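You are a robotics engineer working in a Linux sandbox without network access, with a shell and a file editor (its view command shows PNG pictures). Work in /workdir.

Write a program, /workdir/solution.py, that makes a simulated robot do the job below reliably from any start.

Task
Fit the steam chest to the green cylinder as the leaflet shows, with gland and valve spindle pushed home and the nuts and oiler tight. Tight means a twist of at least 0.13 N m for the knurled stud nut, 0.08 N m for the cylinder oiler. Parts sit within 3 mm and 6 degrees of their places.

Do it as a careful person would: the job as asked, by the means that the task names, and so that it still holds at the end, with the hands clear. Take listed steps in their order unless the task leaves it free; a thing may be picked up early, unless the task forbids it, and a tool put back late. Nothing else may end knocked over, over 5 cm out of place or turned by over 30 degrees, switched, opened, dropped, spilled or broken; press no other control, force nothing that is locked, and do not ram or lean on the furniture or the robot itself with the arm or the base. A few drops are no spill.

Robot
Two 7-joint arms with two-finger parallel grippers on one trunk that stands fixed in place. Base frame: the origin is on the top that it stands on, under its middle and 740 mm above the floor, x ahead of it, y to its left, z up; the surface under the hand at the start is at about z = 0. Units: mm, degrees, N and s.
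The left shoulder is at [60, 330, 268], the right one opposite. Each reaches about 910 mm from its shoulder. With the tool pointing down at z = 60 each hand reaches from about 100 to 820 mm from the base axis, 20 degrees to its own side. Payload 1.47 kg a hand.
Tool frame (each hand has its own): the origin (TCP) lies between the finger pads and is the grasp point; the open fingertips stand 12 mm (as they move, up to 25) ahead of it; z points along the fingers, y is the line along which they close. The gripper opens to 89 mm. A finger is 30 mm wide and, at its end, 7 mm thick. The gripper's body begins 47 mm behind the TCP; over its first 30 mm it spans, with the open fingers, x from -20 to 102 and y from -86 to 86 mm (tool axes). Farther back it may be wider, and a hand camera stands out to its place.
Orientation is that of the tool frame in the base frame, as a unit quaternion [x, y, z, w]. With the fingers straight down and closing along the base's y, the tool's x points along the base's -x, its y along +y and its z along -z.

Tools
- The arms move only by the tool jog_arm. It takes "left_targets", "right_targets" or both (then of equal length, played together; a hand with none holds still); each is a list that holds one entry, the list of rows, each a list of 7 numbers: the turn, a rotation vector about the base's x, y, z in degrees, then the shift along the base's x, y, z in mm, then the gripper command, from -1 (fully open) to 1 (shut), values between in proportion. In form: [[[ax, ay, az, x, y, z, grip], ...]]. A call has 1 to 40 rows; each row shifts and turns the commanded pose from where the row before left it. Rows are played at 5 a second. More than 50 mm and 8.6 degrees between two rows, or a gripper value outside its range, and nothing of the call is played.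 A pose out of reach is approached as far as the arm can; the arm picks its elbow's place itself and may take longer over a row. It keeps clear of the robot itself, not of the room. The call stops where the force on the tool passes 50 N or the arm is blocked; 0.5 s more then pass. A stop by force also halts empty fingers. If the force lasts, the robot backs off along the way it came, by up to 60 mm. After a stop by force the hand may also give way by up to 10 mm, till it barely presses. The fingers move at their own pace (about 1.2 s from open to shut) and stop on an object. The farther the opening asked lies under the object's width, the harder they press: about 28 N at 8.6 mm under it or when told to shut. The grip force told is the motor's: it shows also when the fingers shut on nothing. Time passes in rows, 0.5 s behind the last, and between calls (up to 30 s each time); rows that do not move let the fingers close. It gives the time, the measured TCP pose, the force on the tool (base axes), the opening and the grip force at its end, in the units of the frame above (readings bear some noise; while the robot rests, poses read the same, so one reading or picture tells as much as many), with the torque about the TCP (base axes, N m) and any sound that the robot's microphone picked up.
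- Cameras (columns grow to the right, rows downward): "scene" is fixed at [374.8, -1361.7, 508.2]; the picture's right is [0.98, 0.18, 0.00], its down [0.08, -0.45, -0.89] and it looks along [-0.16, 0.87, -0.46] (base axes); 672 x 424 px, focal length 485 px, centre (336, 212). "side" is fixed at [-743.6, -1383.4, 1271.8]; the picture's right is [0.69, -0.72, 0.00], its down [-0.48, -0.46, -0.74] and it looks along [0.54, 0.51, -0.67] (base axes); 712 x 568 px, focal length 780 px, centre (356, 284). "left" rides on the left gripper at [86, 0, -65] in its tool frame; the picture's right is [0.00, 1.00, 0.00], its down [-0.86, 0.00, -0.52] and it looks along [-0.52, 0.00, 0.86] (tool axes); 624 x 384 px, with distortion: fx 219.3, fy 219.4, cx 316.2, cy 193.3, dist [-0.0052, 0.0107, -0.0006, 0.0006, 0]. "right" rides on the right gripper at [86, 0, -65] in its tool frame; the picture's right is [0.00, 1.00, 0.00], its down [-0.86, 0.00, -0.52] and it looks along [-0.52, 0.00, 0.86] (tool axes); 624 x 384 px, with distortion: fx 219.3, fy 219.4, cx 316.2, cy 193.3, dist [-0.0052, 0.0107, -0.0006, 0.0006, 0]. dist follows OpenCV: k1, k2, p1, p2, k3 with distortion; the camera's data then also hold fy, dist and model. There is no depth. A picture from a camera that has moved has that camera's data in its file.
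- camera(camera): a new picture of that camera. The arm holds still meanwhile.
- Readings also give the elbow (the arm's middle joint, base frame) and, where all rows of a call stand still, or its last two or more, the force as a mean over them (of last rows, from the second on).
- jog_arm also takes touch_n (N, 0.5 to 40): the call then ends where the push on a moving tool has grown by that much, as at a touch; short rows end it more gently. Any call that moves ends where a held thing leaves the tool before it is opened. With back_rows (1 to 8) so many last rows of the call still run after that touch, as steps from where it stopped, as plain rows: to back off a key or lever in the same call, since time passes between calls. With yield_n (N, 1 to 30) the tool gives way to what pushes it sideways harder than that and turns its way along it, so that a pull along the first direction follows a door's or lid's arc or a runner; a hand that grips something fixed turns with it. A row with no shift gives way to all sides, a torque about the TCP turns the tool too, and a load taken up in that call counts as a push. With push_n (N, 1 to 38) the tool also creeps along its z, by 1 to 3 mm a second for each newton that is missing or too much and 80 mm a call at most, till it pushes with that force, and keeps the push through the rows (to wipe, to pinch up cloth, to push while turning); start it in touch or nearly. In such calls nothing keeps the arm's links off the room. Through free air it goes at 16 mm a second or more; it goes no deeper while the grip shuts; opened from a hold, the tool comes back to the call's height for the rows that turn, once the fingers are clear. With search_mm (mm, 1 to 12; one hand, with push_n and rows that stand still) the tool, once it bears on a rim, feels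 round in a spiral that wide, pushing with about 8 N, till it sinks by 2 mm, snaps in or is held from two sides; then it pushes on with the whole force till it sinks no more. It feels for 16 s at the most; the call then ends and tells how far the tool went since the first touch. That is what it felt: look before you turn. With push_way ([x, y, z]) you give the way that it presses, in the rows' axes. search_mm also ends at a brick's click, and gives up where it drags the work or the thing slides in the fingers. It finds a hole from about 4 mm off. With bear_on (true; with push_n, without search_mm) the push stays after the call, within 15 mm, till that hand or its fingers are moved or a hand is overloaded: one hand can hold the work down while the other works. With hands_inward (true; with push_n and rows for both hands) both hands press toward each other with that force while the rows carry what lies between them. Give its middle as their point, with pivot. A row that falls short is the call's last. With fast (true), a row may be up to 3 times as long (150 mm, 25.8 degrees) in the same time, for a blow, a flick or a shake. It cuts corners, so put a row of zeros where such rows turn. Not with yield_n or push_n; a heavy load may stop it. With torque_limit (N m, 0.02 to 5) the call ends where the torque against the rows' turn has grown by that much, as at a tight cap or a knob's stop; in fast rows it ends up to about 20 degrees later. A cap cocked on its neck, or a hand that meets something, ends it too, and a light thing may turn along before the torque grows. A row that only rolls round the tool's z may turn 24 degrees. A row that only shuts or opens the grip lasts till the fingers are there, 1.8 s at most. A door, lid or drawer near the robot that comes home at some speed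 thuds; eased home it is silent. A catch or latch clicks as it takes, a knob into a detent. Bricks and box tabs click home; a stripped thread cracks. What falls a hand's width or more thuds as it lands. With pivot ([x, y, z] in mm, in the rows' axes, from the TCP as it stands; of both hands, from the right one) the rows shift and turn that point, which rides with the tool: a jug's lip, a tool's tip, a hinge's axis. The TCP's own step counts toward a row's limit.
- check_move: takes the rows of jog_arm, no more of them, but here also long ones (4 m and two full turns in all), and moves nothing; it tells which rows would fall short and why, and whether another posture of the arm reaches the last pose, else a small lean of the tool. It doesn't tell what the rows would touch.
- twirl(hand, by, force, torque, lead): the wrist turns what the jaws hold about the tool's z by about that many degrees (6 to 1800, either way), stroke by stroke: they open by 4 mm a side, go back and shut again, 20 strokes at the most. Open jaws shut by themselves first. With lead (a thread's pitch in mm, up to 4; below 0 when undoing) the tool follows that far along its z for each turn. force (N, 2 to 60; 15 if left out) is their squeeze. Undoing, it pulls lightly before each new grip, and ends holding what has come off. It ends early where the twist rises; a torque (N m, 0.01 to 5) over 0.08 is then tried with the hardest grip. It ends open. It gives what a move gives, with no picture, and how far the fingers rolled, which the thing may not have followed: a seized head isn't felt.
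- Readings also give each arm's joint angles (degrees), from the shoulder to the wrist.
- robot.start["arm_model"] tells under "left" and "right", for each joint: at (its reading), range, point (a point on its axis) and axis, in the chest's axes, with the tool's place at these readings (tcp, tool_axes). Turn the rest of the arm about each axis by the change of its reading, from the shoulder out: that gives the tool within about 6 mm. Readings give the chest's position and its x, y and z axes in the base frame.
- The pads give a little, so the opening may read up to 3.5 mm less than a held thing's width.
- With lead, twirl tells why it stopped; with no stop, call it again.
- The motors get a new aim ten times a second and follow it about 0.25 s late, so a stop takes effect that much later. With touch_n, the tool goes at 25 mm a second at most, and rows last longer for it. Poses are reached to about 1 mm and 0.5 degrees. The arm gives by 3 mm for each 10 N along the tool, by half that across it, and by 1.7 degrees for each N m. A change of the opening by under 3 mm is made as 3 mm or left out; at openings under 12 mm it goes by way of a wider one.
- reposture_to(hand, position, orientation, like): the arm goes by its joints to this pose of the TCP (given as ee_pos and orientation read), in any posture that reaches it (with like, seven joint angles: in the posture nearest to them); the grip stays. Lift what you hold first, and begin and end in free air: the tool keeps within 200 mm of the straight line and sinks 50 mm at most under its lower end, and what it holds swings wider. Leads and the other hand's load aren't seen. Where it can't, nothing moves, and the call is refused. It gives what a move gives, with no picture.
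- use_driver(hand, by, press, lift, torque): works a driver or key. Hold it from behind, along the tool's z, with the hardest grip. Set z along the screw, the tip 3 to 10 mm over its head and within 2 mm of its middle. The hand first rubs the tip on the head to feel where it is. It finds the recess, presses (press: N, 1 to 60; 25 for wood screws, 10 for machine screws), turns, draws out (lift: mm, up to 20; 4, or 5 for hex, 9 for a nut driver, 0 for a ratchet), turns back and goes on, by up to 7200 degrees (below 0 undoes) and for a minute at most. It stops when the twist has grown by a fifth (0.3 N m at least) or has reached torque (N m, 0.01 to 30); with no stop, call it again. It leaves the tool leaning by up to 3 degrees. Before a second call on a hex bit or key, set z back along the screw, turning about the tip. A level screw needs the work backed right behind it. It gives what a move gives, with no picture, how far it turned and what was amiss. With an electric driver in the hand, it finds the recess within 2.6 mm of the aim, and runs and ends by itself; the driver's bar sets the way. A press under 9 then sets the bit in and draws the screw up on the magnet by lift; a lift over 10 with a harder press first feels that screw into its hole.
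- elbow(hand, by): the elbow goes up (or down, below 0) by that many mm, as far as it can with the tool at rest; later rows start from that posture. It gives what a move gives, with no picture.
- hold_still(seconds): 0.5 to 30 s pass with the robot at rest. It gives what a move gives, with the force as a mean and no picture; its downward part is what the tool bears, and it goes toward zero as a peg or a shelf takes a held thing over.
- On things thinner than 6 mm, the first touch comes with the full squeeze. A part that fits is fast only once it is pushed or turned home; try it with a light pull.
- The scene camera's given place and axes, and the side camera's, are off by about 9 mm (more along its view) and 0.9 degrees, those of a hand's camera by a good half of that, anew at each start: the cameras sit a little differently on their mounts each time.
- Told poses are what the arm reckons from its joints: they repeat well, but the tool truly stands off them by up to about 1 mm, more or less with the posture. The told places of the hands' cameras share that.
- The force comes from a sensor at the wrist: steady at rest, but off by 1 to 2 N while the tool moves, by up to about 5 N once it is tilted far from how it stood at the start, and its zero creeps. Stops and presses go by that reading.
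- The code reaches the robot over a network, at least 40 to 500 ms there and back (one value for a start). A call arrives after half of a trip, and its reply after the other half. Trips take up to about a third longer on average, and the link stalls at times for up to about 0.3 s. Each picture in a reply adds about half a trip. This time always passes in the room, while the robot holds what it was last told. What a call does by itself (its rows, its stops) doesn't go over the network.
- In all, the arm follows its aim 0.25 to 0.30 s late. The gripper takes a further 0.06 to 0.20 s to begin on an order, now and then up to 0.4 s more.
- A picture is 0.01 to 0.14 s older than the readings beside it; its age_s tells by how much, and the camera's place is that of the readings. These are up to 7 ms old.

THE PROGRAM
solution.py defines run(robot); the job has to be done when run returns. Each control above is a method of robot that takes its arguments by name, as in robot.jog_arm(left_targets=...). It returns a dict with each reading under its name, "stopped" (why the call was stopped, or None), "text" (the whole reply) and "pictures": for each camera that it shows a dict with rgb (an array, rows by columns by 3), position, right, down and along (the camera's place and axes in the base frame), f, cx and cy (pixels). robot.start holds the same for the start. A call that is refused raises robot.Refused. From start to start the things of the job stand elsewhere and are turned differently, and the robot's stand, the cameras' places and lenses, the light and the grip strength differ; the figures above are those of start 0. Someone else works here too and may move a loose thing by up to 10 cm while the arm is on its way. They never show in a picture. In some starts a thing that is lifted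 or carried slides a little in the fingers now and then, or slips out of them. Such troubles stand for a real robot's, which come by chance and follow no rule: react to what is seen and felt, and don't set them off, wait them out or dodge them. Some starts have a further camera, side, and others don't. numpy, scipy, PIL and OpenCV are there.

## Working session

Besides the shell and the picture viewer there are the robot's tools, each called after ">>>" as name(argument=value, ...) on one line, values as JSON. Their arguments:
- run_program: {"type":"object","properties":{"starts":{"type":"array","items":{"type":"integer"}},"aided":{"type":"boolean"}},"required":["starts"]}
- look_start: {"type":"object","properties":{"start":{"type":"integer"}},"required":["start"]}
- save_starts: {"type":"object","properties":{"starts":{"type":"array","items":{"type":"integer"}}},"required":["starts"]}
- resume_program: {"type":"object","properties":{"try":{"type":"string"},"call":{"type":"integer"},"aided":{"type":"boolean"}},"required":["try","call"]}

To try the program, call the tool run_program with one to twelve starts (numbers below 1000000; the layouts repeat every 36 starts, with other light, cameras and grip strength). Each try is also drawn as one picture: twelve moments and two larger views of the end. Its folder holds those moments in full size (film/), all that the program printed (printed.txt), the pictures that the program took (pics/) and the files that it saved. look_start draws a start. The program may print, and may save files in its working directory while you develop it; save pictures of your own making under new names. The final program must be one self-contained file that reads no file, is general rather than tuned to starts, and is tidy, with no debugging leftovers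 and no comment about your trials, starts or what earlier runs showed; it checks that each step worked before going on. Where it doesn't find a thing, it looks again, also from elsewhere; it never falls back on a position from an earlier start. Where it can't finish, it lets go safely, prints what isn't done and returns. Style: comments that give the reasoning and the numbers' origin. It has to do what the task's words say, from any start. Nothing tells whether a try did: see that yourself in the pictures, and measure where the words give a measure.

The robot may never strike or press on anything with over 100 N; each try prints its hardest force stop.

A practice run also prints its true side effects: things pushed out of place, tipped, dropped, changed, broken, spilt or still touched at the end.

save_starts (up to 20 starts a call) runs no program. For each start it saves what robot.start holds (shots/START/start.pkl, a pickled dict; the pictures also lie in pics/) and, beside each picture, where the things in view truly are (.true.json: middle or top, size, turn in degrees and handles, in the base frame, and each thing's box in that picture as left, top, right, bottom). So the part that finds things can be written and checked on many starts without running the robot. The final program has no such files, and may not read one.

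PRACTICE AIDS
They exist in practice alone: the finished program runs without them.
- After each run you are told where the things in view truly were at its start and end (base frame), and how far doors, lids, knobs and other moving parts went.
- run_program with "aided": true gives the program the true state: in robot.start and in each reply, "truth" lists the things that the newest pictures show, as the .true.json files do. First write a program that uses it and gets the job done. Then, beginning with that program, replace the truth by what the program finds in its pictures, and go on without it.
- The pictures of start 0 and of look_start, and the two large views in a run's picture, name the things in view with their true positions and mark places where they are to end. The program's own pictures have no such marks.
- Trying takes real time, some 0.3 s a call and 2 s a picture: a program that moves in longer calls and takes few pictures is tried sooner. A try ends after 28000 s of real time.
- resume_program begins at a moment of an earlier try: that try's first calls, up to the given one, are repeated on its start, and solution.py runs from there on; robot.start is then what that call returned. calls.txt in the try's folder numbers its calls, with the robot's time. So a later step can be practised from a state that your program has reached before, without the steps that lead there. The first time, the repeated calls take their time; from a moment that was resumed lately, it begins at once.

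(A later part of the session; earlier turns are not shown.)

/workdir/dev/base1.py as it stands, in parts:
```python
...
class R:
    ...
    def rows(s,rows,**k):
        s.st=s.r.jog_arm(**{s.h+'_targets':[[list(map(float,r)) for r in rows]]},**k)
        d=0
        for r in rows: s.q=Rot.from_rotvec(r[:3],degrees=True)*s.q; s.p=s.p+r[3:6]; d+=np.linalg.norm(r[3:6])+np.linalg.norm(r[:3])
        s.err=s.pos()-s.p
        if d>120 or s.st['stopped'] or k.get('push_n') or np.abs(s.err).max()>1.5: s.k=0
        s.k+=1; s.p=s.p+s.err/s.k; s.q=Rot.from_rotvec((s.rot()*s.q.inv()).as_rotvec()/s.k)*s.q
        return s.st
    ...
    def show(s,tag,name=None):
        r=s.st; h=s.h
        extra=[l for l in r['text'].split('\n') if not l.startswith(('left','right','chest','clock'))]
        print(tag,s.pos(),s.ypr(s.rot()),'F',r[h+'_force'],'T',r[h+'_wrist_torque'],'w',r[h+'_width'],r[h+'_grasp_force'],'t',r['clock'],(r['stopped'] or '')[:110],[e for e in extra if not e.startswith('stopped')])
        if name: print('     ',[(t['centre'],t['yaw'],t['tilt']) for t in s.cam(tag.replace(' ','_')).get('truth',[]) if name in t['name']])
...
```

View /workdir/start0/pics/000_left.png

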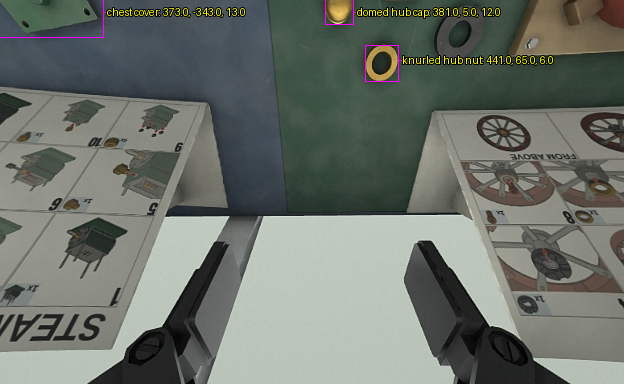

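View /workdir/runs/025_start5/film.png

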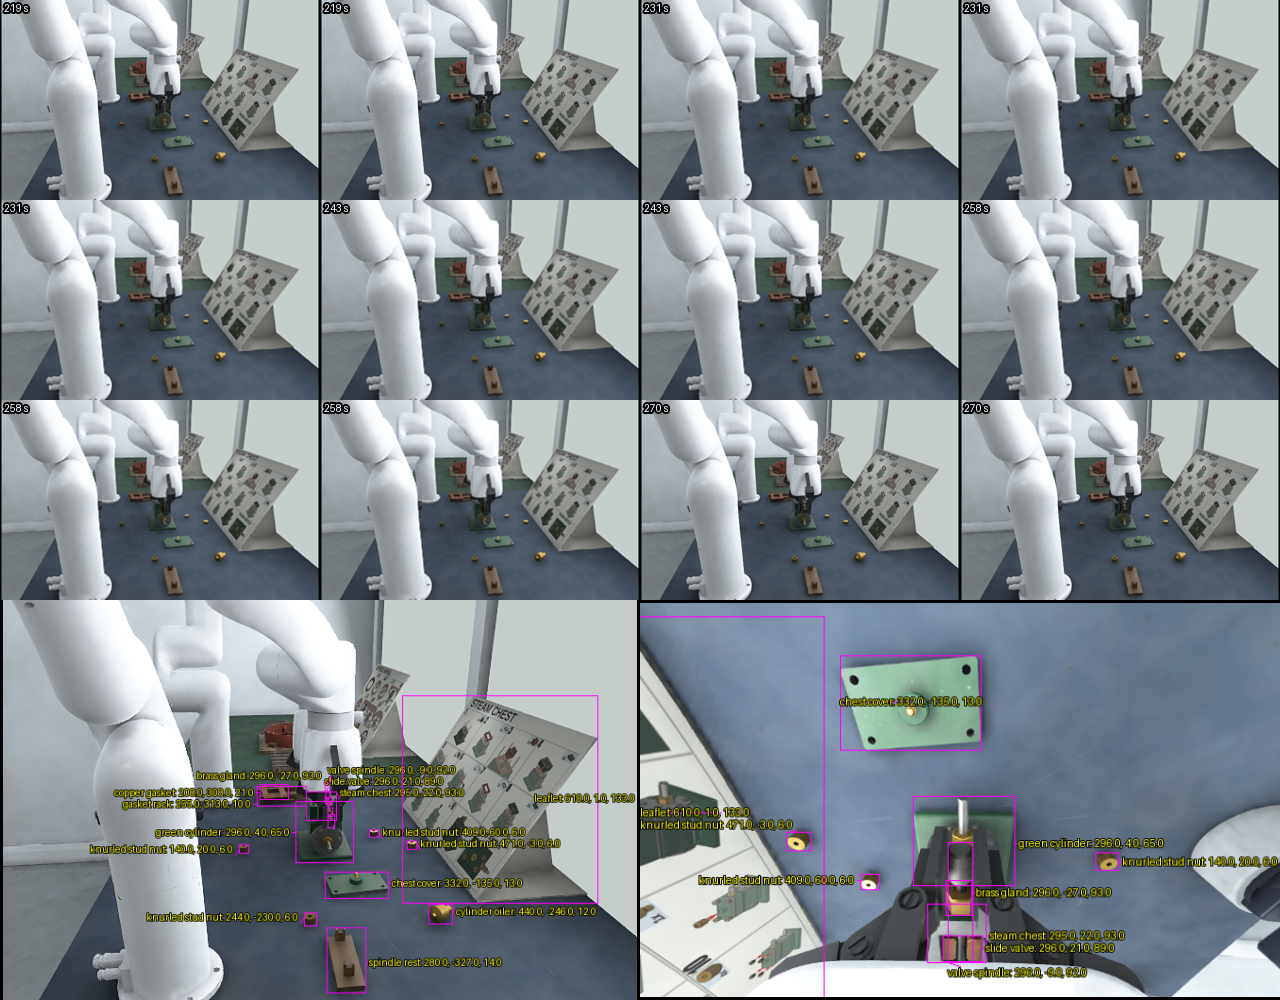

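```bash
cd /workdir; for n in 12 13 14 15 16 17 18; do echo "=== $n"; tail -n +49 runs/0${n}_start5/solution.py | head -40 | cut -c1-220; echo ---; cut -c1-200 runs/0${n}_start5/printed.txt | tail -22; done | head -330
```

```text
=== 12
    def show(s,tag,name=None):
        r=s.st; h=s.h
        extra=[l for l in r['text'].split('\n') if not l.startswith(('left','right','chest','clock'))]
        print(tag,s.pos(),s.ypr(s.rot()),'F',r[h+'_force'],'T',r[h+'_wrist_torque'],'w',r[h+'_width'],r[h+'_grasp_force'],'t',r['clock'],(r['stopped'] or '')[:90],[e for e in extra if not e.startswith('stopped')])
        if name: print('     ',[(t['centre'],t['yaw'],t['tilt']) for t in s.cam(tag.replace(' ','_')).get('truth',[]) if name in t['name']])
    def cam(s,name=None):
        r=s.r.camera(camera=s.h); s.n+=1; r['st']={k:v for k,v in s.st.items() if k!='pictures'}
        pickle.dump(r,open(f'{name or "c%03d"%s.n}.pkl','wb')); return r
    def over(s,p,ypr,z=200):
        s.move([*s.p[:2],max(z,s.p[2])]); s.move([*p[:2],z],ypr); s.move(p,ypr); s.move(np.array(p)+[0,0,3],ypr); s.move(p,ypr)
C=np.array([296.6,15.0,78])
def u(a): return np.array([np.cos(np.radians(a)),np.sin(np.radians(a))])
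def run(robot):
    r=R(robot,'right',g=gcmd(12)); r.show('resume')
    b=R(robot,'left',g=gcmd(30))
    q=ori(270,10); off=q.apply([-15,0,tip(30)])
    p=np.array([C[0],C[1]+48,90])-off
    b.over(p+[0,8,0],(270,10),z=200); b.show('back','chest')
    b.move(p+[0,-4,0],step=2,touch_n=3); b.show('back touch','chest')
    r.sync(b.st)
    r.move([C[0],-50,110],step=2,touch_n=5); r.show('gland touch','gland')
    for i in range(12):
        r.move(r.p+[0,1,0]); r.show('gland step %d'%i,'gland'); print('    L',r.st['left_force'],r.st['left_ee_pos'])
        if r.st['right_force'][1]<-36: break
    r.move(r.p+[0,-4,0]); r.show('gland relax','gland')
    r.grip(40); r.show('gland open','gland'); r.move([*r.p[:2],170]); r.show('gland done','gland')
    r.over([280,-350,110],(90,0)); r.show('spindle look','spindle')
---
    L [0.8, 3.8, 0.4] [296.6, 82.8, 111.7]
gland step 8 [296.3 -47.2 109.5] [89.84 -0.89  0.08] F [0.7, -16.4, 3.2] T [-0.26, -0.05, 0.05] w 22.8 25.8 t 169.0  []
      [([296.0, -33.0, 93.0], -90.0, 0)]
    L [0.8, 3.8, 0.4] [296.5, 83.0, 111.7]
gland step 9 [296.3 -47.  109.5] [89.84 -0.89  0.24] F [0.3, -19.0, 4.3] T [-0.25, -0.02, 0.08] w 22.8 26.2 t 170.7  []
      [([296.0, -33.0, 93.0], -90.0, 0)]
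    L [0.9, 3.9, 0.4] [296.5, 83.0, 111.7]
gland step 10 [296.3 -46.9 109.5] [89.84 -0.97  0.16] F [-0.1, -21.5, 5.4] T [-0.23, 0.01, 0.12] w 22.8 26.3 t 172.3  []
      [([296.0, -33.0, 93.0], -90.0, 0)]
    L [0.9, 4.2, 0.6] [296.5, 83.1, 111.7]
gland step 11 [296.2 -46.1 109.5] [89.84 -0.97  0.32] F [0.2, -21.0, 3.1] T [-0.23, 0.06, 0.15] w 22.8 25.9 t 173.9  []
      [([296.0, -32.0, 93.0], -90.0, 0)]
    L [0.8, 6.9, 1.3] [296.5, 83.9, 111.7]
gland relax [296.1 -46.  109.4] [89.84 -0.81 -0.  ] F [1.8, -11.9, 1.1] T [-0.32, -0.02, 0.04] w 22.8 26.0 t 175.5  []
      [([296.0, -32.0, 93.0], -90.0, 0)]
grip 40 [297.4 -46.1 108.4] [89.84 -0.32 -0.16] F [2.1, -12.1, -0.2] T [-0.04, 0.02, 0.04] w 38.8 0.1 t 177.5  []
gland open [297.4 -46.1 108.4] [89.84 -0.32 -0.16] F [2.1, -12.1, -0.2] T [-0.04, 0.02, 0.04] w 38.8 0.1 t 177.5  []
      [([296.0, -35.0, 92.0], -89.0, 14)]
gland done [295.5 -41.6 171.2] [90.16 -0.08 -0.41] F [-0.2, 0.2, -0.4] T [-0.03, -0.01, 0.01] w 40.0 0.0 t 179.3  []
      [([223.0, -134.0, 10.0], 56.0, 120)]
spindle look [ 280.5 -349.9  109.8] [90.16  0.    0.16] F [-0.3, 0.1, -0.5] T [-0.02, -0.04, 0.02] w 39.6 0.0 t 187.5  []
      [([280.0, -324.0, 25.0], -91.0, 15), ([280.0, -327.0, 14.0], -91.0, 0)]
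=== 13
    def show(s,tag,name=None):
        r=s.st; h=s.h
        extra=[l for l in r['text'].split('\n') if not l.startswith(('left','right','chest','clock'))]
        print(tag,s.pos(),s.ypr(s.rot()),'F',r[h+'_force'],'T',r[h+'_wrist_torque'],'w',r[h+'_width'],r[h+'_grasp_force'],'t',r['clock'],(r['stopped'] or '')[:90],[e for e in extra if not e.startswith('stopped')])
        if name: print('     ',[(t['centre'],t['yaw'],t['tilt']) for t in s.cam(tag.replace(' ','_')).get('truth',[]) if name in t['name']])
    def cam(s,name=None):
        r=s.r.camera(camera=s.h); s.n+=1; r['st']={k:v for k,v in s.st.items() if k!='pictures'}
        pickle.dump(r,open(f'{name or "c%03d"%s.n}.pkl','wb')); return r
    def over(s,p,ypr,z=200):
        s.move([*s.p[:2],max(z,s.p[2])]); s.move([*p[:2],z],ypr); s.move(p,ypr); s.move(np.array(p)+[0,0,3],ypr); s.move(p,ypr)
C=np.array([296.6,15.0,78])
def u(a): return np.array([np.cos(np.radians(a)),np.sin(np.radians(a))])
def run(robot):
    r=R(robot,'right',g=gcmd(45)); r.show('resume')
    g=np.array([337,-248.])+u(81)*19
    r.over([*g,67],(261,0))
    r.move([*g,27],step=15); r.grip(12); r.show('gland held','gland')
    r.over([C[0],-76,110],(90,0),z=170); r.show('gland before','gland')
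    b=R(robot,'left',g=gcmd(30)); b.sync(r.st)
    q=ori(270,10); off=q.apply([-15,0,tip(30)])
    p=np.array([C[0],C[1]+48,90])-off
    b.over(p+[0,8,0],(270,10),z=200); b.show('back','chest')
    b.move(p+[0,-4,0],step=2,touch_n=3); b.show('back touch','chest')
    r.st=b.st
    r.move([C[0],-50,110],step=2,touch_n=5); r.show('gland touch','gland')
    for i in range(12):
        r.move(r.p+[0,1.5,0]); r.show('gland step %d'%i); print('    L',r.st['left_force'],r.st['left_ee_pos'])
        if r.st['right_force'][1]<-36: break
    r.move(r.p+[0,-4,0]); r.show('gland relax','gland')
    r.grip(40); r.show('gland open','gland'); r.move([*r.p[:2],170]); r.show('gland done','gland')
    r.over([280,-350,110],(90,0)); r.show('spindle look','spindle')
---
    L [0.9, 3.3, 0.4] [296.6, 82.8, 111.3]
gland step 6 [296.7 -49.2 109.4] [89.68 -0.81  0.16] F [0.0, -15.9, 3.7] T [-0.25, -0.03, 0.04] w 22.8 25.9 t 163.4  []
    L [0.6, 3.4, 0.7] [296.6, 82.8, 111.3]
gland step 7 [296.7 -47.7 108.8] [89.68 -0.89  0.24] F [0.0, -16.7, 3.3] T [-0.28, -0.04, 0.05] w 22.8 25.9 t 164.5  []
    L [0.6, 3.3, 0.4] [296.5, 82.8, 111.3]
gland step 8 [296.7 -47.2 108.8] [89.68 -0.89  0.24] F [0.5, -18.4, 2.2] T [-0.21, -0.03, 0.12] w 22.8 26.0 t 165.6  []
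    L [0.4, 3.5, 0.4] [296.5, 82.8, 111.3]
gland step 9 [296.7 -46.6 108.7] [89.84 -0.97  0.32] F [-0.2, -20.7, 3.3] T [-0.24, -0.01, 0.17] w 22.8 26.1 t 166.7  []
    L [0.8, 4.7, 0.7] [296.5, 83.3, 111.3]
gland step 10 [296.5 -45.8 108.7] [89.84 -1.05  0.4 ] F [-0.6, -22.6, 4.3] T [-0.25, -0.02, 0.1] w 22.8 25.7 t 167.8  []
    L [0.8, 6.5, 1.4] [296.4, 84.2, 111.2]
gland step 11 [296.5 -45.7 108.7] [89.84 -1.05  0.4 ] F [-0.9, -24.2, 4.7] T [-0.28, -0.08, 0.06] w 22.8 25.9 t 168.9  []
    L [0.9, 6.6, 1.6] [296.5, 84.2, 111.2]
gland relax [296.5 -45.7 108.7] [89.68 -0.97  0.32] F [0.8, -16.9, 1.8] T [-0.32, 0.01, 0.07] w 22.8 25.8 t 170.0  []
      [([297.0, -32.0, 93.0], -90.0, 0)]
grip 40 [296.2 -45.6 107.5] [89.84 -0.57  0.08] F [0.1, -16.3, 0.0] T [-0.04, -0.03, 0.0] w 38.4 0.1 t 172.0  []
gland open [296.2 -45.6 107.5] [89.84 -0.57  0.08] F [0.1, -16.3, 0.0] T [-0.04, -0.03, 0.0] w 38.4 0.1 t 172.0  []
      [([295.0, -36.0, 92.0], -89.0, 15)]
gland done [296.1 -38.1 172.4] [90.32 -0.   -0.49] F [0.1, 0.3, -0.4] T [-0.05, 0.01, 0.01] w 39.6 0.0 t 174.0  []
      [([211.0, -47.0, 10.0], -152.0, 60)]
spindle look [ 280.1 -349.9  109.9] [89.84 -0.08  0.24] F [0.1, -0.1, -0.5] T [0.01, 0.01, 0.01] w 39.6 0.0 t 181.9  []
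      [([280.0, -324.0, 25.0], -91.0, 15), ([280.0, -327.0, 14.0], -91.0, 0)]
=== 14
    def show(s,tag,name=None):
        r=s.st; h=s.h
        extra=[l for l in r['text'].split('\n') if not l.startswith(('left','right','chest','clock'))]
        print(tag,s.pos(),s.ypr(s.rot()),'F',r[h+'_force'],'T',r[h+'_wrist_torque'],'w',r[h+'_width'],r[h+'_grasp_force'],'t',r['clock'],(r['stopped'] or '')[:90],[e for e in extra if not e.startswith('stopped')])
        if name: print('     ',[(t['centre'],t['yaw'],t['tilt']) for t in s.cam(tag.replace(' ','_')).get('truth',[]) if name in t['name']])
    def cam(s,name=None):
        r=s.r.camera(camera=s.h); s.n+=1; r['st']={k:v for k,v in s.st.items() if k!='pictures'}
        pickle.dump(r,open(f'{name or "c%03d"%s.n}.pkl','wb')); return r
    def over(s,p,ypr,z=200):
        s.move([*s.p[:2],max(z,s.p[2])]); s.move([*p[:2],z],ypr); s.move(p,ypr); s.move(np.array(p)+[0,0,3],ypr); s.move(p,ypr)
C=np.array([296.6,15.0,78])
def run(robot):
    r=R(robot,'right',g=gcmd(12)); r.show('resume')
    r.grip(28); r.show('open','gland')
    r.st=robot.hold_still(seconds=5); r.show('later','gland')
    r.move(r.p+[0,-22,0],step=8); r.show('back','gland')
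    r.grip(12); r.show('shut','gland')
    r.move([C[0],-58,110],step=2,touch_n=4); r.show('touch','gland')
    for i in range(16):
        r.move(r.p+[0,1.5,0]); r.show('gland step %d'%i,'gland'); print('    L',r.st['left_force'],r.st['left_ee_pos'])
        if r.st['right_force'][1]<-40: break
    r.move(r.p+[0,-30,0],step=5); r.show('gland relax','gland')
    r.st=robot.hold_still(seconds=5); r.show('later2','gland')
---
gland step 10 [298.1 -50.3 110.8] [114.81  -0.28   0.23] F [0.9, -20.5, 6.8] T [-0.04, -0.16, -0.1] w 10.0 0.1 t 189.2  []
      [([310.0, -84.0, 10.0], 137.0, 180)]
    L [0.5, 5.1, 0.0] [296.3, 82.9, 110.8]
gland step 11 [298.4 -49.5 110.7] [114.65  -0.44   0.26] F [0.6, -23.8, 8.0] T [-0.03, -0.18, -0.11] w 9.5 0.1 t 190.9  []
      [([310.0, -84.0, 10.0], 137.0, 180)]
    L [0.5, 6.4, 0.6] [296.0, 83.5, 110.8]
gland step 12 [298.5 -49.2 110.6] [114.65  -0.44   0.26] F [0.3, -25.1, 8.6] T [-0.03, -0.19, -0.1] w 9.5 0.0 t 192.5  []
      [([310.0, -84.0, 10.0], 137.0, 180)]
    L [0.5, 6.7, 0.3] [296.0, 83.7, 110.7]
gland step 13 [298.5 -48.5 110.7] [114.59  -0.5    0.36] F [1.3, -28.1, 9.4] T [-0.05, -0.24, -0.12] w 9.5 0.0 t 194.2  []
      [([310.0, -84.0, 10.0], 137.0, 180)]
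    L [0.3, 9.2, 1.2] [296.3, 84.3, 110.7]
gland step 14 [298.4 -48.  110.8] [114.5   -0.5    0.36] F [1.2, -29.8, 9.9] T [-0.05, -0.23, -0.13] w 9.2 0.0 t 195.8  []
      [([310.0, -84.0, 10.0], 137.0, 180)]
    L [0.6, 10.6, 1.8] [296.3, 84.7, 110.7]
gland step 15 [298.6 -46.2 110.3] [114.5   -0.5    0.36] F [1.0, -29.3, 9.0] T [0.1, -0.18, -0.13] w 9.5 0.2 t 197.4  []
      [([310.0, -84.0, 10.0], 137.0, 180)]
    L [1.1, 12.7, 0.6] [295.9, 86.2, 110.2]
gland relax [297.4 -64.  110.5] [115.48   0.1    0.06] F [-0.1, 0.1, -0.5] T [-0.03, -0.01, 0.01] w 11.6 0.0 t 200.0  []
      [([310.0, -84.0, 10.0], 137.0, 180)]
later2 [297.1 -63.9 110.5] [115.48  -0.     0.  ] F [-0.1, 0.2, -0.6] T [-0.03, -0.02, 0.01] w 11.6 0.0 t 206.4  []
      [([310.0, -84.0, 10.0], 137.0, 180)]
=== 15
    def show(s,tag,name=None):
        r=s.st; h=s.h
        extra=[l for l in r['text'].split('\n') if not l.startswith(('left','right','chest','clock'))]
        print(tag,s.pos(),s.ypr(s.rot()),'F',r[h+'_force'],'T',r[h+'_wrist_torque'],'w',r[h+'_width'],r[h+'_grasp_force'],'t',r['clock'],(r['stopped'] or '')[:90],[e for e in extra if not e.startswith('stopped')])
        if name: print('     ',[(t['centre'],t['yaw'],t['tilt']) for t in s.cam(tag.replace(' ','_')).get('truth',[]) if name in t['name']])
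    def cam(s,name=None):
        r=s.r.camera(camera=s.h); s.n+=1; r['st']={k:v for k,v in s.st.items() if k!='pictures'}
        pickle.dump(r,open(f'{name or "c%03d"%s.n}.pkl','wb')); return r
    def over(s,p,ypr,z=200):
        s.move([*s.p[:2],max(z,s.p[2])]); s.move([*p[:2],z],ypr); s.move(p,ypr); s.move(np.array(p)+[0,0,3],ypr); s.move(p,ypr)
C=np.array([296.6,15.0,78])
def u(a): return np.array([np.cos(np.radians(a)),np.sin(np.radians(a))])
def run(robot):
    r=R(robot,'right',g=gcmd(45)); r.show('resume')
    g=np.array([337,-248.])+u(81)*18
    r.over([*g,67],(261,0))
    r.move([*g,27],step=15); r.grip(0); r.show('gland held','gland')
    r.over([C[0],-76,110],(90,0),z=170); r.show('gland before','gland')
    if r.st['right_width']<20: return
    b=R(robot,'left',g=gcmd(30)); b.sync(r.st)
    q=ori(270,10); off=q.apply([-15,0,tip(30)])
    p=np.array([C[0],C[1]+48,90])-off
    b.over(p+[0,8,0],(270,10),z=200); b.show('back','chest')
    b.move(p+[0,-4,0],step=2,touch_n=3); b.show('back touch','chest')
    r.st=b.st
    r.move([C[0],-48,110],step=2,touch_n=5); r.show('gland touch','gland')
    r.grip(28); r.show('open','gland')
    r.st=robot.hold_still(seconds=5); r.show('later','gland')
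    r.move(r.p+[0,-26,0],step=8); r.show('back2','gland')
    r.grip(12); r.show('shut','gland')
    r.move([C[0],-58,110],step=2,touch_n=4); r.show('touch','gland')
    for i in range(16):
        r.move(r.p+[0,1.5,0]); r.show('gland step %d'%i,'gland'); print('    L',r.st['left_force'],r.st['left_ee_pos'])
        if r.st['right_force'][1]<-40: break
    r.move(r.p+[0,-30,0],step=5); r.show('gland relax','gland')
    r.st=robot.hold_still(seconds=5); r.show('later2','gland')
---
gland step 10 [296.7 -47.2 109.8] [89.68 -0.24  0.08] F [-0.8, -16.0, 5.5] T [-0.02, -0.02, 0.1] w 11.6 0.0 t 189.2  []
      [([371.0, -80.0, 13.0], 145.0, 90)]
    L [0.8, 2.7, 0.0] [296.4, 82.8, 111.5]
gland step 11 [296.9 -47.3 110. ] [89.68 -0.16  0.16] F [-0.9, -18.5, 6.5] T [0.01, 0.0, 0.12] w 11.6 0.0 t 190.8  []
      [([371.0, -80.0, 13.0], 145.0, 90)]
    L [0.7, 2.8, 0.3] [296.4, 82.8, 111.5]
gland step 12 [297.  -46.4 110.1] [89.68 -0.33  0.32] F [-1.6, -21.6, 8.0] T [-0.02, 0.02, 0.16] w 12.1 0.6 t 192.3  []
      [([371.0, -80.0, 13.0], 145.0, 90)]
    L [0.7, 5.0, 0.5] [296.2, 83.4, 111.7]
gland step 13 [297.  -46.3 110. ] [89.68 -0.41  0.4 ] F [-1.9, -23.4, 8.8] T [0.01, 0.01, 0.16] w 12.1 0.8 t 194.0  []
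      [([371.0, -80.0, 13.0], 145.0, 90)]
    L [0.8, 4.9, 0.6] [296.2, 83.5, 111.7]
gland step 14 [296.8 -45.  109.6] [89.6  -0.41  0.4 ] F [-0.9, -25.3, 8.4] T [0.0, 0.02, 0.15] w 11.6 0.0 t 195.6  []
      [([371.0, -80.0, 13.0], 145.0, 90)]
    L [1.1, 8.3, 1.5] [296.5, 84.7, 111.4]
gland step 15 [296.8 -44.9 109.6] [89.6  -0.57  0.4 ] F [-1.9, -27.3, 8.2] T [-0.02, 0.0, 0.16] w 11.6 0.1 t 197.3  []
      [([371.0, -80.0, 13.0], 145.0, 90)]
    L [0.9, 8.5, 1.8] [296.5, 84.7, 111.4]
gland relax [296.6 -64.  110.3] [89.92  0.24 -0.08] F [-0.3, 0.2, -0.6] T [-0.04, -0.04, 0.01] w 11.6 0.1 t 200.1  []
      [([371.0, -80.0, 13.0], 145.0, 90)]
later2 [296.5 -63.9 110.2] [89.92  0.08 -0.08] F [0.0, 0.1, -0.5] T [-0.02, 0.0, 0.01] w 11.6 0.1 t 206.5  []
      [([371.0, -80.0, 13.0], 145.0, 90)]
=== 16
    def show(s,tag,name=None):
        r=s.st; h=s.h
        extra=[l for l in r['text'].split('\n') if not l.startswith(('left','right','chest','clock'))]
        print(tag,s.pos(),s.ypr(s.rot()),'F',r[h+'_force'],'T',r[h+'_wrist_torque'],'w',r[h+'_width'],r[h+'_grasp_force'],'t',r['clock'],(r['stopped'] or '')[:90],[e for e in extra if not e.startswith('stopped')])
        if name: print('     ',[(t['centre'],t['yaw'],t['tilt']) for t in s.cam(tag.replace(' ','_')).get('truth',[]) if name in t['name']])
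    def cam(s,name=None):
        r=s.r.camera(camera=s.h); s.n+=1; r['st']={k:v for k,v in s.st.items() if k!='pictures'}
        pickle.dump(r,open(f'{name or "c%03d"%s.n}.pkl','wb')); return r
    def over(s,p,ypr,z=200):
        s.move([*s.p[:2],max(z,s.p[2])]); s.move([*p[:2],z],ypr); s.move(p,ypr); s.move(np.array(p)+[0,0,3],ypr); s.move(p,ypr)
C=np.array([296.6,15.0,78])
def u(a): return np.array([np.cos(np.radians(a)),np.sin(np.radians(a)),0])
def tr(r,name): return [t for t in r.r.camera(camera=r.h)['truth'] if name in t['name']][0]
def run(robot):
    r=R(robot,'right',g=gcmd(45)); r.show('resume')
    print(tr(r,'gland'))
    r.over([337,-248,90],(261,0),z=150)
    g=np.array([337,-248.,10])+u(81)*19
    q=ori(261,0,30); g=g-q.apply([0,0,tip(20)-2.5])
    r.g=gcmd(26); r.move(g-q.apply([0,0,30]),(261,0,30)); r.move(g,step=8,touch_n=5); r.show('down','gland')
    r.grip(0); r.show('gland held','gland')
    r.move([*r.p[:2],100]); r.show('up','gland')
    q=ori(90,0,30); p=np.array([C[0],-76,93])-q.apply([0,0,tip(20)-2.5])
    r.over(p,(90,0,30),z=170); r.show('gland before','gland'); print(tr(r,'gland'))
    if r.st['right_width']<18: return
    b=R(robot,'left',g=gcmd(30)); b.sync(r.st)
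    q=ori(270,10); off=q.apply([-15,0,tip(30)])
    p=np.array([C[0],C[1]+48,90])-off
    b.over(p+[0,8,0],(270,10),z=200); b.show('back','chest')
    b.move(p+[0,-4,0],step=2,touch_n=3); b.show('back touch','chest')
    r.st=b.st
    t=tr(r,'gland')['centre']; r.move(r.p+[C[0]-t[0],0,93-t[2]])
    r.move(r.p+[0,28,0],step=2,touch_n=5); r.show('gland touch','gland')
    for i in range(16):
        r.move(r.p+[0,1.5,0]); r.show('gland step %d'%i,'gland'); print('    L',r.st['left_force'],r.st['left_ee_pos'])
        if r.st['right_force'][1]<-40: break
---
    L [0.7, 3.4, 0.5] [296.2, 83.0, 112.0]
gland step 9 [309.  -46.8 112.9] [90.28 -1.02 30.59] F [-1.8, -20.3, 3.4] T [-0.28, 0.11, 0.28] w 20.1 26.0 t 178.3  []
      [([297.0, -33.0, 93.0], -90.0, 0)]
    L [0.9, 3.9, 0.6] [296.2, 83.1, 112.0]
gland step 10 [309.1 -46.3 112.9] [90.18 -0.96 30.49] F [-1.6, -21.5, 3.8] T [-0.24, 0.11, 0.26] w 20.1 25.9 t 179.8  []
      [([297.0, -32.0, 93.0], -90.0, 0)]
    L [0.7, 5.3, 1.1] [296.4, 83.5, 111.9]
gland step 11 [309.1 -45.5 112.8] [90.2  -1.04 30.57] F [-0.7, -23.6, 3.7] T [-0.25, 0.08, 0.27] w 20.1 26.2 t 181.4  []
      [([297.0, -32.0, 93.0], -90.0, 0)]
    L [0.9, 6.9, 1.6] [296.6, 84.3, 111.9]
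gland step 12 [309.4 -44.7 113. ] [90.2  -1.04 30.57] F [-1.2, -25.6, 4.3] T [-0.23, 0.04, 0.31] w 20.1 26.3 t 183.0  []
      [([297.0, -31.0, 93.0], -90.0, 0)]
    L [1.0, 9.0, 2.5] [296.3, 85.0, 111.8]
gland step 13 [309.5 -44.  112.8] [90.2  -1.04 30.57] F [-2.1, -28.9, 6.2] T [-0.2, 0.06, 0.36] w 20.1 26.0 t 184.7  []
      [([297.0, -30.0, 93.0], -90.0, 0)]
    L [1.0, 10.7, 2.5] [296.6, 85.4, 111.9]
gland step 14 [309.6 -43.8 112.8] [90.28 -1.02 30.59] F [-2.1, -29.4, 5.5] T [-0.14, 0.0, 0.37] w 20.1 26.0 t 186.4  []
      [([298.0, -30.0, 93.0], -90.0, 0)]
    L [1.0, 11.3, 2.9] [296.6, 85.5, 111.9]
gland step 15 [309.9 -42.8 112.7] [90.44 -0.97 30.75] F [-2.8, -32.6, 7.1] T [-0.16, 0.05, 0.46] w 20.1 26.0 t 188.0  []
      [([298.0, -29.0, 93.0], -90.0, 0)]
    L [1.3, 14.3, 3.9] [296.5, 86.7, 111.9]
=== 17
    def show(s,tag,name=None):
        r=s.st; h=s.h
        extra=[l for l in r['text'].split('\n') if not l.startswith(('left','right','chest','clock'))]
        print(tag,s.pos(),s.ypr(s.rot()),'F',r[h+'_force'],'T',r[h+'_wrist_torque'],'w',r[h+'_width'],r[h+'_grasp_force'],'t',r['clock'],(r['stopped'] or '')[:90],[e for e in extra if not e.startswith('stopped')])
        if name: print('     ',[(t['centre'],t['yaw'],t['tilt']) for t in s.cam(tag.replace(' ','_')).get('truth',[]) if name in t['name']])
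    def cam(s,name=None):
        r=s.r.camera(camera=s.h); s.n+=1; r['st']={k:v for k,v in s.st.items() if k!='pictures'}
        pickle.dump(r,open(f'{name or "c%03d"%s.n}.pkl','wb')); return r
    def over(s,p,ypr,z=200):
        s.move([*s.p[:2],max(z,s.p[2])]); s.move([*p[:2],z],ypr); s.move(p,ypr); s.move(np.array(p)+[0,0,3],ypr); s.move(p,ypr)
C=np.array([296.6,15.0,78])
def run(robot):
    r=R(robot,'right',g=1); r.show('resume','gland')
    if r.st['right_width']<18: return
    r.grip(24); r.show('open','gland')
    r.st=robot.hold_still(seconds=5); r.show('later','gland')
    r.move(r.p+[0,-26,0],step=8); r.show('back2','gland')
    r.grip(12); r.move([C[0],r.p[1],112],(90,0,0)); r.show('shut','gland')
    r.move([C[0],-58,112],step=2,touch_n=4); r.show('touch','gland')
    for i in range(16):
        r.move(r.p+[0,1.5,0]); r.show('gland step %d'%i,'gland'); print('    L',r.st['left_force'],r.st['left_ee_pos'])
        if r.st['right_force'][1]<-40: break
    r.move(r.p+[0,-30,0],step=5); r.show('gland relax','gland')
    r.st=robot.hold_still(seconds=5); r.show('later2','gland')
---
gland step 10 [296.9 -47.1 112.2] [89.84 -0.24  0.24] F [-0.1, -14.6, 5.1] T [-0.06, 0.0, 0.08] w 12.1 0.0 t 199.2  []
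      [([402.0, -79.0, 10.0], 130.0, 60)]
    L [0.8, 3.4, 0.0] [296.4, 82.9, 112.0]
gland step 11 [296.9 -47.1 112.2] [89.84 -0.24  0.24] F [-0.5, -17.1, 5.9] T [-0.05, 0.02, 0.1] w 12.1 0.1 t 200.8  []
      [([402.0, -79.0, 10.0], 130.0, 60)]
    L [0.9, 3.4, -0.1] [296.4, 82.9, 112.0]
gland step 12 [296.8 -47.  112.3] [89.84 -0.41  0.4 ] F [-1.3, -21.6, 7.9] T [-0.06, 0.03, 0.13] w 12.1 0.0 t 202.4  []
      [([402.0, -79.0, 10.0], 130.0, 60)]
    L [0.9, 4.0, 0.0] [296.4, 83.0, 112.0]
gland step 13 [297.1 -46.1 112.3] [89.84 -0.32  0.49] F [-1.7, -22.6, 8.2] T [-0.05, 0.03, 0.15] w 12.1 0.3 t 204.1  []
      [([402.0, -79.0, 10.0], 130.0, 60)]
    L [0.9, 5.8, 1.0] [296.3, 83.7, 112.0]
gland step 14 [297.2 -45.3 112.1] [89.84 -0.49  0.49] F [-2.0, -25.0, 9.1] T [-0.06, 0.07, 0.17] w 12.4 0.6 t 205.7  []
      [([402.0, -79.0, 10.0], 130.0, 60)]
    L [1.3, 8.0, 1.5] [296.6, 84.2, 111.9]
gland step 15 [296.9 -44.6 111.7] [89.84 -0.49  0.65] F [-0.8, -27.7, 9.5] T [-0.08, 0.04, 0.17] w 12.4 0.6 t 207.3  []
      [([402.0, -79.0, 10.0], 130.0, 60)]
    L [1.5, 9.3, 1.6] [296.7, 85.1, 112.0]
gland relax [297.1 -63.3 112.6] [90.16  0.24 -0.08] F [-0.1, -0.2, -0.6] T [0.02, -0.01, 0.01] w 12.1 0.1 t 209.9  []
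      [([402.0, -79.0, 10.0], 130.0, 60)]
later2 [297.1 -63.4 112.5] [90.16  0.16 -0.  ] F [0.0, 0.0, -0.6] T [0.0, 0.0, 0.02] w 12.1 0.0 t 216.2  []
      [([402.0, -79.0, 10.0], 130.0, 60)]
=== 18
    def show(s,tag,name=None):
        r=s.st; h=s.h
        extra=[l for l in r['text'].split('\n') if not l.startswith(('left','right','chest','clock'))]
        print(tag,s.pos(),s.ypr(s.rot()),'F',r[h+'_force'],'T',r[h+'_wrist_torque'],'w',r[h+'_width'],r[h+'_grasp_force'],'t',r['clock'],(r['stopped'] or '')[:90],[e for e in extra if not e.startswith('stopped')])
        if name: print('     ',[(t['centre'],t['yaw'],t['tilt']) for t in s.cam(tag.replace(' ','_')).get('truth',[]) if name in t['name']])
    def cam(s,name=None):
        r=s.r.camera(camera=s.h); s.n+=1; r['st']={k:v for k,v in s.st.items() if k!='pictures'}
        pickle.dump(r,open(f'{name or "c%03d"%s.n}.pkl','wb')); return r
```

```bash
cd /workdir; cat dev/t9.py; cut -c1-200 runs/009_start5/printed.txt | head -60; cat dev/t10.py; cut -c1-200 runs/010_start5/printed.txt | head -40
cat > dev/t26.py <<'E'
C=np.array([296.6,15.0,78])
def run(robot):
    r=R(robot,'right',g=1); r.show('resume','valve spindle')
    def T(): print('       ',[(x['name'][-6:],x['centre'],x['tilt']) for x in robot.camera(camera='left')['truth'] if any(k in x['name'] for k in ('valve','gland','steam','green'))])
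    for i in range(11):
        r.rows([[0,0,0,0,-5,0,1]]*2); r.show('pull %d'%i); T()
    r.st=robot.hold_still(seconds=3); r.show('wait'); T()
E
cat dev/base1.py dev/t26.py > solution.py
```

```text
C=np.array([296.2,15.0,78])
def sink(b,z,ypr=None,step=4,lim=8,n=8):
    xy=b.p[:2].copy()
    for i in range(n):
        st=b.move([*xy,z],ypr,step=step,touch_n=lim); b.show('  sink')
        if not st['stopped'] or b.pos()[2]<z+2.5: return
def plate(b,nm,p,yaw,zt,seat,H,yaw2=90):
    z=p[2]+zt+tip(58)
    b.g=gcmd(74); b.over([*p[:2],z+40],(yaw,0)); b.show(nm+' hover',nm)
    b.move([*p[:2],z],(yaw,0),step=15); b.grip(48); b.show(nm+' held',nm)
    b.move([*p[:2],z+40],step=20)
    top=130+zt+tip(58)
    b.over([*C[:2],top+8],(yaw2,0)); b.show(nm+' above',nm)
    sink(b,seat+max(zt,0)+tip(58)-1); b.show(nm+' down',nm)
    b.grip(72); b.move([*C[:2],200]); b.show(nm+' done',nm)
def run(robot):
    r=R(robot,'right'); r.move([330,-450,300],(120,0))
    b=R(robot,'left'); b.sync(r.st)
    plate(b,'gasket',[303.5,318.3,20],96.6,-2,78,2)
    p=[186.3,191.2]; z=5+tip(28)
    b.g=gcmd(48); b.over([*p,z+40],(128,0)); b.show('valve hover','valve')
    b.move([*p,z],(128,0),step=15); b.grip(18); b.show('valve held','valve')
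    b.over([*C[:2],z+78+30],(90,0)); b.show('valve above','valve')
    sink(b,z+77,lim=5); b.show('valve down'); b.grip(44); b.move([*C[:2],200]); b.show('valve done','valve')
    plate(b,'chest',[375.3,160.3,0],46,8,80,26)
    b.move([300,330,260],(90,0)); r.sync(b.st)
    r.over([337,-248,120],(90,0)); r.show('gland look','gland')
gasket hover [303.9 318.3  79.2] [96.89 -0.26 -0.23] F [0.0, 0.2, 0.4] T [-0.04, 0.0, 0.0] w 74.0 0.1 t 16.1 None []
      [([208.0, 308.0, 21.0], -84.0, 0), ([303.0, 318.0, 21.0], -84.0, 0), ([255.0, 313.0, 10.0], -84.0, 0)]
grip 48 [303.9 318.3  39.1] [96.9  -0.15  0.17] F [-0.5, -0.2, 0.3] T [0.05, -0.07, 0.0] w 58.0 24.3 t 19.9 None []
gasket held [303.9 318.3  39.1] [96.9  -0.15  0.17] F [-0.5, -0.2, 0.3] T [0.05, -0.07, 0.0] w 58.0 24.3 t 19.9 None []
      [([208.0, 308.0, 21.0], -84.0, 0), ([304.0, 318.0, 21.0], -83.0, 0), ([255.0, 313.0, 10.0], -84.0, 0)]
gasket above [295.5  14.7 156.6] [90.16  0.16 -0.  ] F [-0.1, 0.1, -0.5] T [-0.02, -0.01, -0.01] w 58.0 24.3 t 31.0 None []
      [([208.0, 308.0, 21.0], -84.0, 0), ([296.0, 15.0, 139.0], -90.0, 0), ([255.0, 313.0, 10.0], -84.0, 0)]
  sink [296.4  14.6 131.5] [90.16  0.24 -0.08] F [-0.1, 0.1, -0.3] T [0.06, -0.03, -0.02] w 58.0 24.0 t 34.1 stopped in row 9 (left hand): the force on the tool changed by as much as was asked; the co
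  sink [295.8  14.6  99.4] [90.    0.16  0.  ] F [-0.8, 1.0, 2.0] T [-0.01, 0.01, -0.03] w 58.0 23.7 t 36.9 None []
gasket down [295.8  14.6  99.4] [90.    0.16  0.  ] F [-0.8, 1.0, 2.0] T [-0.01, 0.01, -0.03] w 58.0 23.7 t 36.9 None []
      [([208.0, 308.0, 21.0], -84.0, 0), ([296.0, 14.0, 81.0], -90.0, 0), ([255.0, 313.0, 10.0], -84.0, 0)]
grip 72 [295.7  14.4  98.3] [90.    0.16  0.  ] F [-0.2, 0.1, 0.2] T [-0.02, -0.03, 0.0] w 72.4 0.0 t 38.9 None []
gasket done [295.5  15.  199.6] [90. -0.  0.] F [-0.1, -0.2, -0.1] T [0.03, -0.01, -0.01] w 72.1 0.2 t 40.4 None []
      [([208.0, 308.0, 21.0], -84.0, 0), ([296.0, 14.0, 79.0], -90.0, 0), ([255.0, 313.0, 10.0], -84.0, 0)]
valve hover [186.6 190.6  70.2] [127.79  -0.1   -0.05] F [-0.1, 0.0, 0.1] T [0.0, -0.03, 0.0] w 48.5 0.0 t 49.8 None []
      [([186.0, 191.0, 11.0], 128.0, 0), ([280.0, -324.0, 25.0], -91.0, 15)]
grip 18 [186.  191.6  29.8] [127.9   -0.1   -0.05] F [-0.5, -0.5, 0.4] T [0.05, -0.05, -0.01] w 28.4 25.2 t 53.5 None []
valve held [186.  191.6  29.8] [127.9   -0.1   -0.05] F [-0.5, -0.5, 0.4] T [0.05, -0.05, -0.01] w 28.4 25.2 t 53.5 None []
      [([187.0, 192.0, 11.0], 128.0, 0), ([280.0, -324.0, 25.0], -91.0, 15)]
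valve above [296.1  15.2 137.4] [90.16  0.    0.16] F [-0.1, -0.3, -0.9] T [0.05, -0.04, 0.0] w 28.4 25.5 t 61.6 None []
      [([296.0, 15.0, 119.0], 90.0, 0), ([280.0, -324.0, 25.0], -91.0, 15)]
  sink [296.3  14.5 107.7] [90.16 -0.08  0.24] F [-0.5, 0.2, 1.7] T [-0.01, -0.08, -0.01] w 28.4 25.0 t 64.6 None []
valve down [296.3  14.5 107.7] [90.16 -0.08  0.24] F [-0.5, 0.2, 1.7] T [-0.01, -0.08, -0.01] w 28.4 25.0 t 64.6 None []
grip 44 [296.1  14.6 106.5] [90.16 -0.08  0.24] F [0.1, -0.2, -0.1] T [0.03, 0.0, 0.0] w 44.0 0.2 t 66.1 None []
valve done [295.5  15.1 200.2] [90.08 -0.24  0.08] F [0.0, 0.0, 0.1] T [0.0, -0.01, -0.01] w 44.0 0.1 t 67.6 None []
      [([297.0, 14.0, 89.0], 90.0, 0), ([280.0, -324.0, 25.0], -91.0, 15)]
chest hover [375.2 160.6  69.4] [45.9  -0.17  0.19] F [-0.1, -0.2, 0.2] T [0.04, -0.03, 0.0] w 74.0 0.0 t 75.8 None []
      [([375.0, 160.0, 13.0], -134.0, 0), ([332.0, -135.0, 13.0], -175.0, 0)]
grip 48 [375.2 160.1  29. ] [45.9  -0.17  0.19] F [-0.3, 0.5, 0.3] T [-0.03, -0.08, 0.02] w 58.0 24.9 t 79.6 None []
chest held [375.2 160.1  29. ] [45.9  -0.17  0.19] F [-0.3, 0.5, 0.3] T [-0.03, -0.08, 0.02] w 58.0 24.9 t 79.6 None []
      [([375.0, 160.0, 13.0], -134.0, 0), ([332.0, -135.0, 13.0], -175.0, 0)]
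chest above [296.7  14.9 167.2] [90.08  0.    0.16] F [0.0, -0.3, -5.9] T [0.05, 0.0, 0.0] w 58.0 25.3 t 88.8 None []
      [([297.0, 14.0, 151.0], -90.0, 0), ([332.0, -135.0, 13.0], -175.0, 0)]
  sink [296.6  14.8 142.1] [90.08  0.    0.16] F [-0.3, 0.0, -5.6] T [0.02, -0.04, -0.01] w 58.0 25.1 t 91.8 stopped in row 9 (left hand): the force on the tool changed by as much as was asked; the co
  sink [296.6  14.7 142. ] [90.08  0.    0.16] F [-0.5, 0.1, -5.4] T [0.03, -0.04, -0.01] w 58.0 25.1 t 93.2 stopped in row 3 (left hand): the force on the tool changed by as much as was asked; the co
  sink [296.5  14.8 142. ] [90.16  0.    0.16] F [-0.2, 0.1, -5.3] T [0.06, -0.03, 0.01] w 58.0 25.7 t 94.6 stopped in row 3 (left hand): the force on the tool changed by as much as was asked; the com
  sink [296.6  14.6 142. ] [90.08  0.    0.16] F [-0.2, -0.3, -6.0] T [0.04, -0.02, 0.0] w 58.0 25.5 t 96.0 stopped in row 3 (left hand): the force on the tool changed by as much as was asked; the com
  sink [296.5  14.7 142. ] [90.08  0.    0.16] F [-0.3, -0.1, -5.7] T [0.03, -0.04, -0.01] w 58.0 25.0 t 97.3 stopped in row 3 (left hand): the force on the tool changed by as much as was asked; the c
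  sink [296.4  14.8 142. ] [90.08  0.    0.16] F [0.1, -0.1, -5.7] T [0.0, 0.0, -0.02] w 58.0 25.3 t 98.7 stopped in row 3 (left hand): the force on the tool changed by as much as was asked; the comma
  sink [296.4  14.9 141.7] [90.08  0.    0.16] F [0.1, -0.4, -6.2] T [0.05, 0.02, -0.01] w 58.0 25.3 t 100.2 stopped in row 3 (left hand): the force on the tool changed by as much as was asked; the co
  sink [296.5  14.9 141.6] [90.08  0.    0.16] F [0.1, 0.0, -5.7] T [0.0, 0.05, 0.0] w 58.0 25.1 t 101.5 stopped in row 3 (left hand): the force on the tool changed by as much as was asked; the comman
chest down [296.5  14.9 141.6] [90.08  0.    0.16] F [0.1, 0.0, -5.7] T [0.0, 0.05, 0.0] w 58.0 25.1 t 101.5 stopped in row 3 (left hand): the force on the tool changed by as much as was asked; the co
      [([297.0, 15.0, 126.0], -90.0, 1), ([332.0, -135.0, 13.0], -175.0, 0)]
grip 72 [296.5  14.8 141.7] [90.16  0.    0.16] F [0.1, 0.0, 0.3] T [0.01, 0.01, 0.0] w 71.6 0.1 t 103.7 None []
chest done [295.7  14.8 199.6] [90.16 -0.08  0.08] F [-0.1, -0.1, 0.2] T [0.04, -0.01, -0.01] w 71.6 0.1 t 105.0 None []
      [([296.0, 16.0, 93.0], -89.0, 0), ([332.0, -135.0, 13.0], -175.0, 0)]
gland look [ 336.7 -247.7  120.1] [90.   -0.24  0.08] F [0.0, 0.3, -0.4] T [-0.05, 0.01, 0.01] w 88.7 0.0 t 115.5 None []
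      [([337.0, -248.0, 10.0], 81.0, 0)]
C=np.array([296.2,15.0,78])
def run(robot):
    b=R(robot,'left',g=gcmd(48)); b.show('resume')
    st=b.rows([[0,0,0,0,0,0,b.g]]*2,push_n=12,search_mm=2,push_way=[0,0,-1]); b.show('search','chest'); print(st['text'])
    b.grip(72); b.move([*C[:2],200]); b.show('chest done','chest')
    b.move([300,330,260],(90,0)); r=R(robot,'right'); r.sync(b.st)
    r.over([337,-248,120],(90,0)); r.show('gland look','gland')
resume [296.5  15.1 141.9] [90.16  0.    0.16] F [-0.3, 0.0, -5.6] T [0.02, -0.04, -0.01] w 58.0 25.3 t 91.8 stopped in row 9 (left hand): the force on the tool changed by as much as was asked; the co
search [295.   15.5 127.7] [89.84  0.24 -1.22] F [-0.1, 0.0, -6.0] T [-0.01, -0.02, -0.01] w 58.0 25.0 t 97.2 stopped in row 2 (left hand): it sank and bears again, or is held from two sides; the comm
      [([296.0, 15.0, 113.0], -90.0, 2), ([332.0, -135.0, 13.0], -175.0, 0)]
clock: 97.2
left_ee_pos: [295.0, 15.5, 127.7]
left_orientation: [-0.706, 0.708, -0.006, 0.009]
left_force: [-0.1, 0.0, -6.0]
left_mean force: [-0.57, 2.08, 1.48]
left_wrist_torque: [-0.01, -0.02, -0.01]
left_width: 58.0
left_grasp_force: 25.0
left_joint angles: [142.0, -54.9, -79.3, 137.0, -59.1, 71.8, 7.3]
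left_elbow: [275.9, 433.1, 444.9]
right_ee_pos: [328.9, -451.3, 298.6]
right_orientation: [0.866, -0.5, -0.002, -0.001]
right_force: [0.0, 0.1, -0.4]
right_mean force: [-0.05, 0.12, -0.4]
right_wrist_torque: [-0.02, 0.01, 0.01]
right_width: 88.7
right_grasp_force: 0.0
right_joint angles: [-0.3, -38.7, -17.8, 137.2, -11.0, 80.4, 47.5]
right_elbow: [-84.2, -345.0, 528.0]
left joints allow a turn about the tool's z of: [190.0, -200.0]
the left tool went since the first touch: [-1.6, 0.6, -14.2]
chest position: [-0.1, -0.3, 267.9]
chest axes: [[1.0, 0.0, -0.0001], [0.0, 1.0, 0.0], [0.0001, 0.0, 1.0]]
stopped in row 2 (left hand): it sank and bears again, or is held from two sides; the commanded pose is now the measured one
grip 72 [295.2  15.2 128.2] [89.84  0.08 -1.22] F [0.1, 0.0, 0.3] T [-0.01, 0.01, 0.0] w 71.6 0.2 t 99.2 None []
chest done [295.5  14.6 200.1] [89.84  0.   -1.13] F [-0.3, -0.1, 0.2] T [0.01, -0.05, -0.01] w 71.6 0.1 t 100.5 None []
      [([297.0, 15.0, 93.0], -90.0, 0), ([332.0, -135.0, 13.0], -175.0, 0)]
gland look [ 337.6 -247.8  120.2] [89.84 -0.16 -0.  ] F [0.0, 0.2, -0.5] T [-0.05, 0.0, 0.01] w 88.7 0.0 t 110.7 None []
      [([337.0, -248.0, 10.0], 81.0, 0)]
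```

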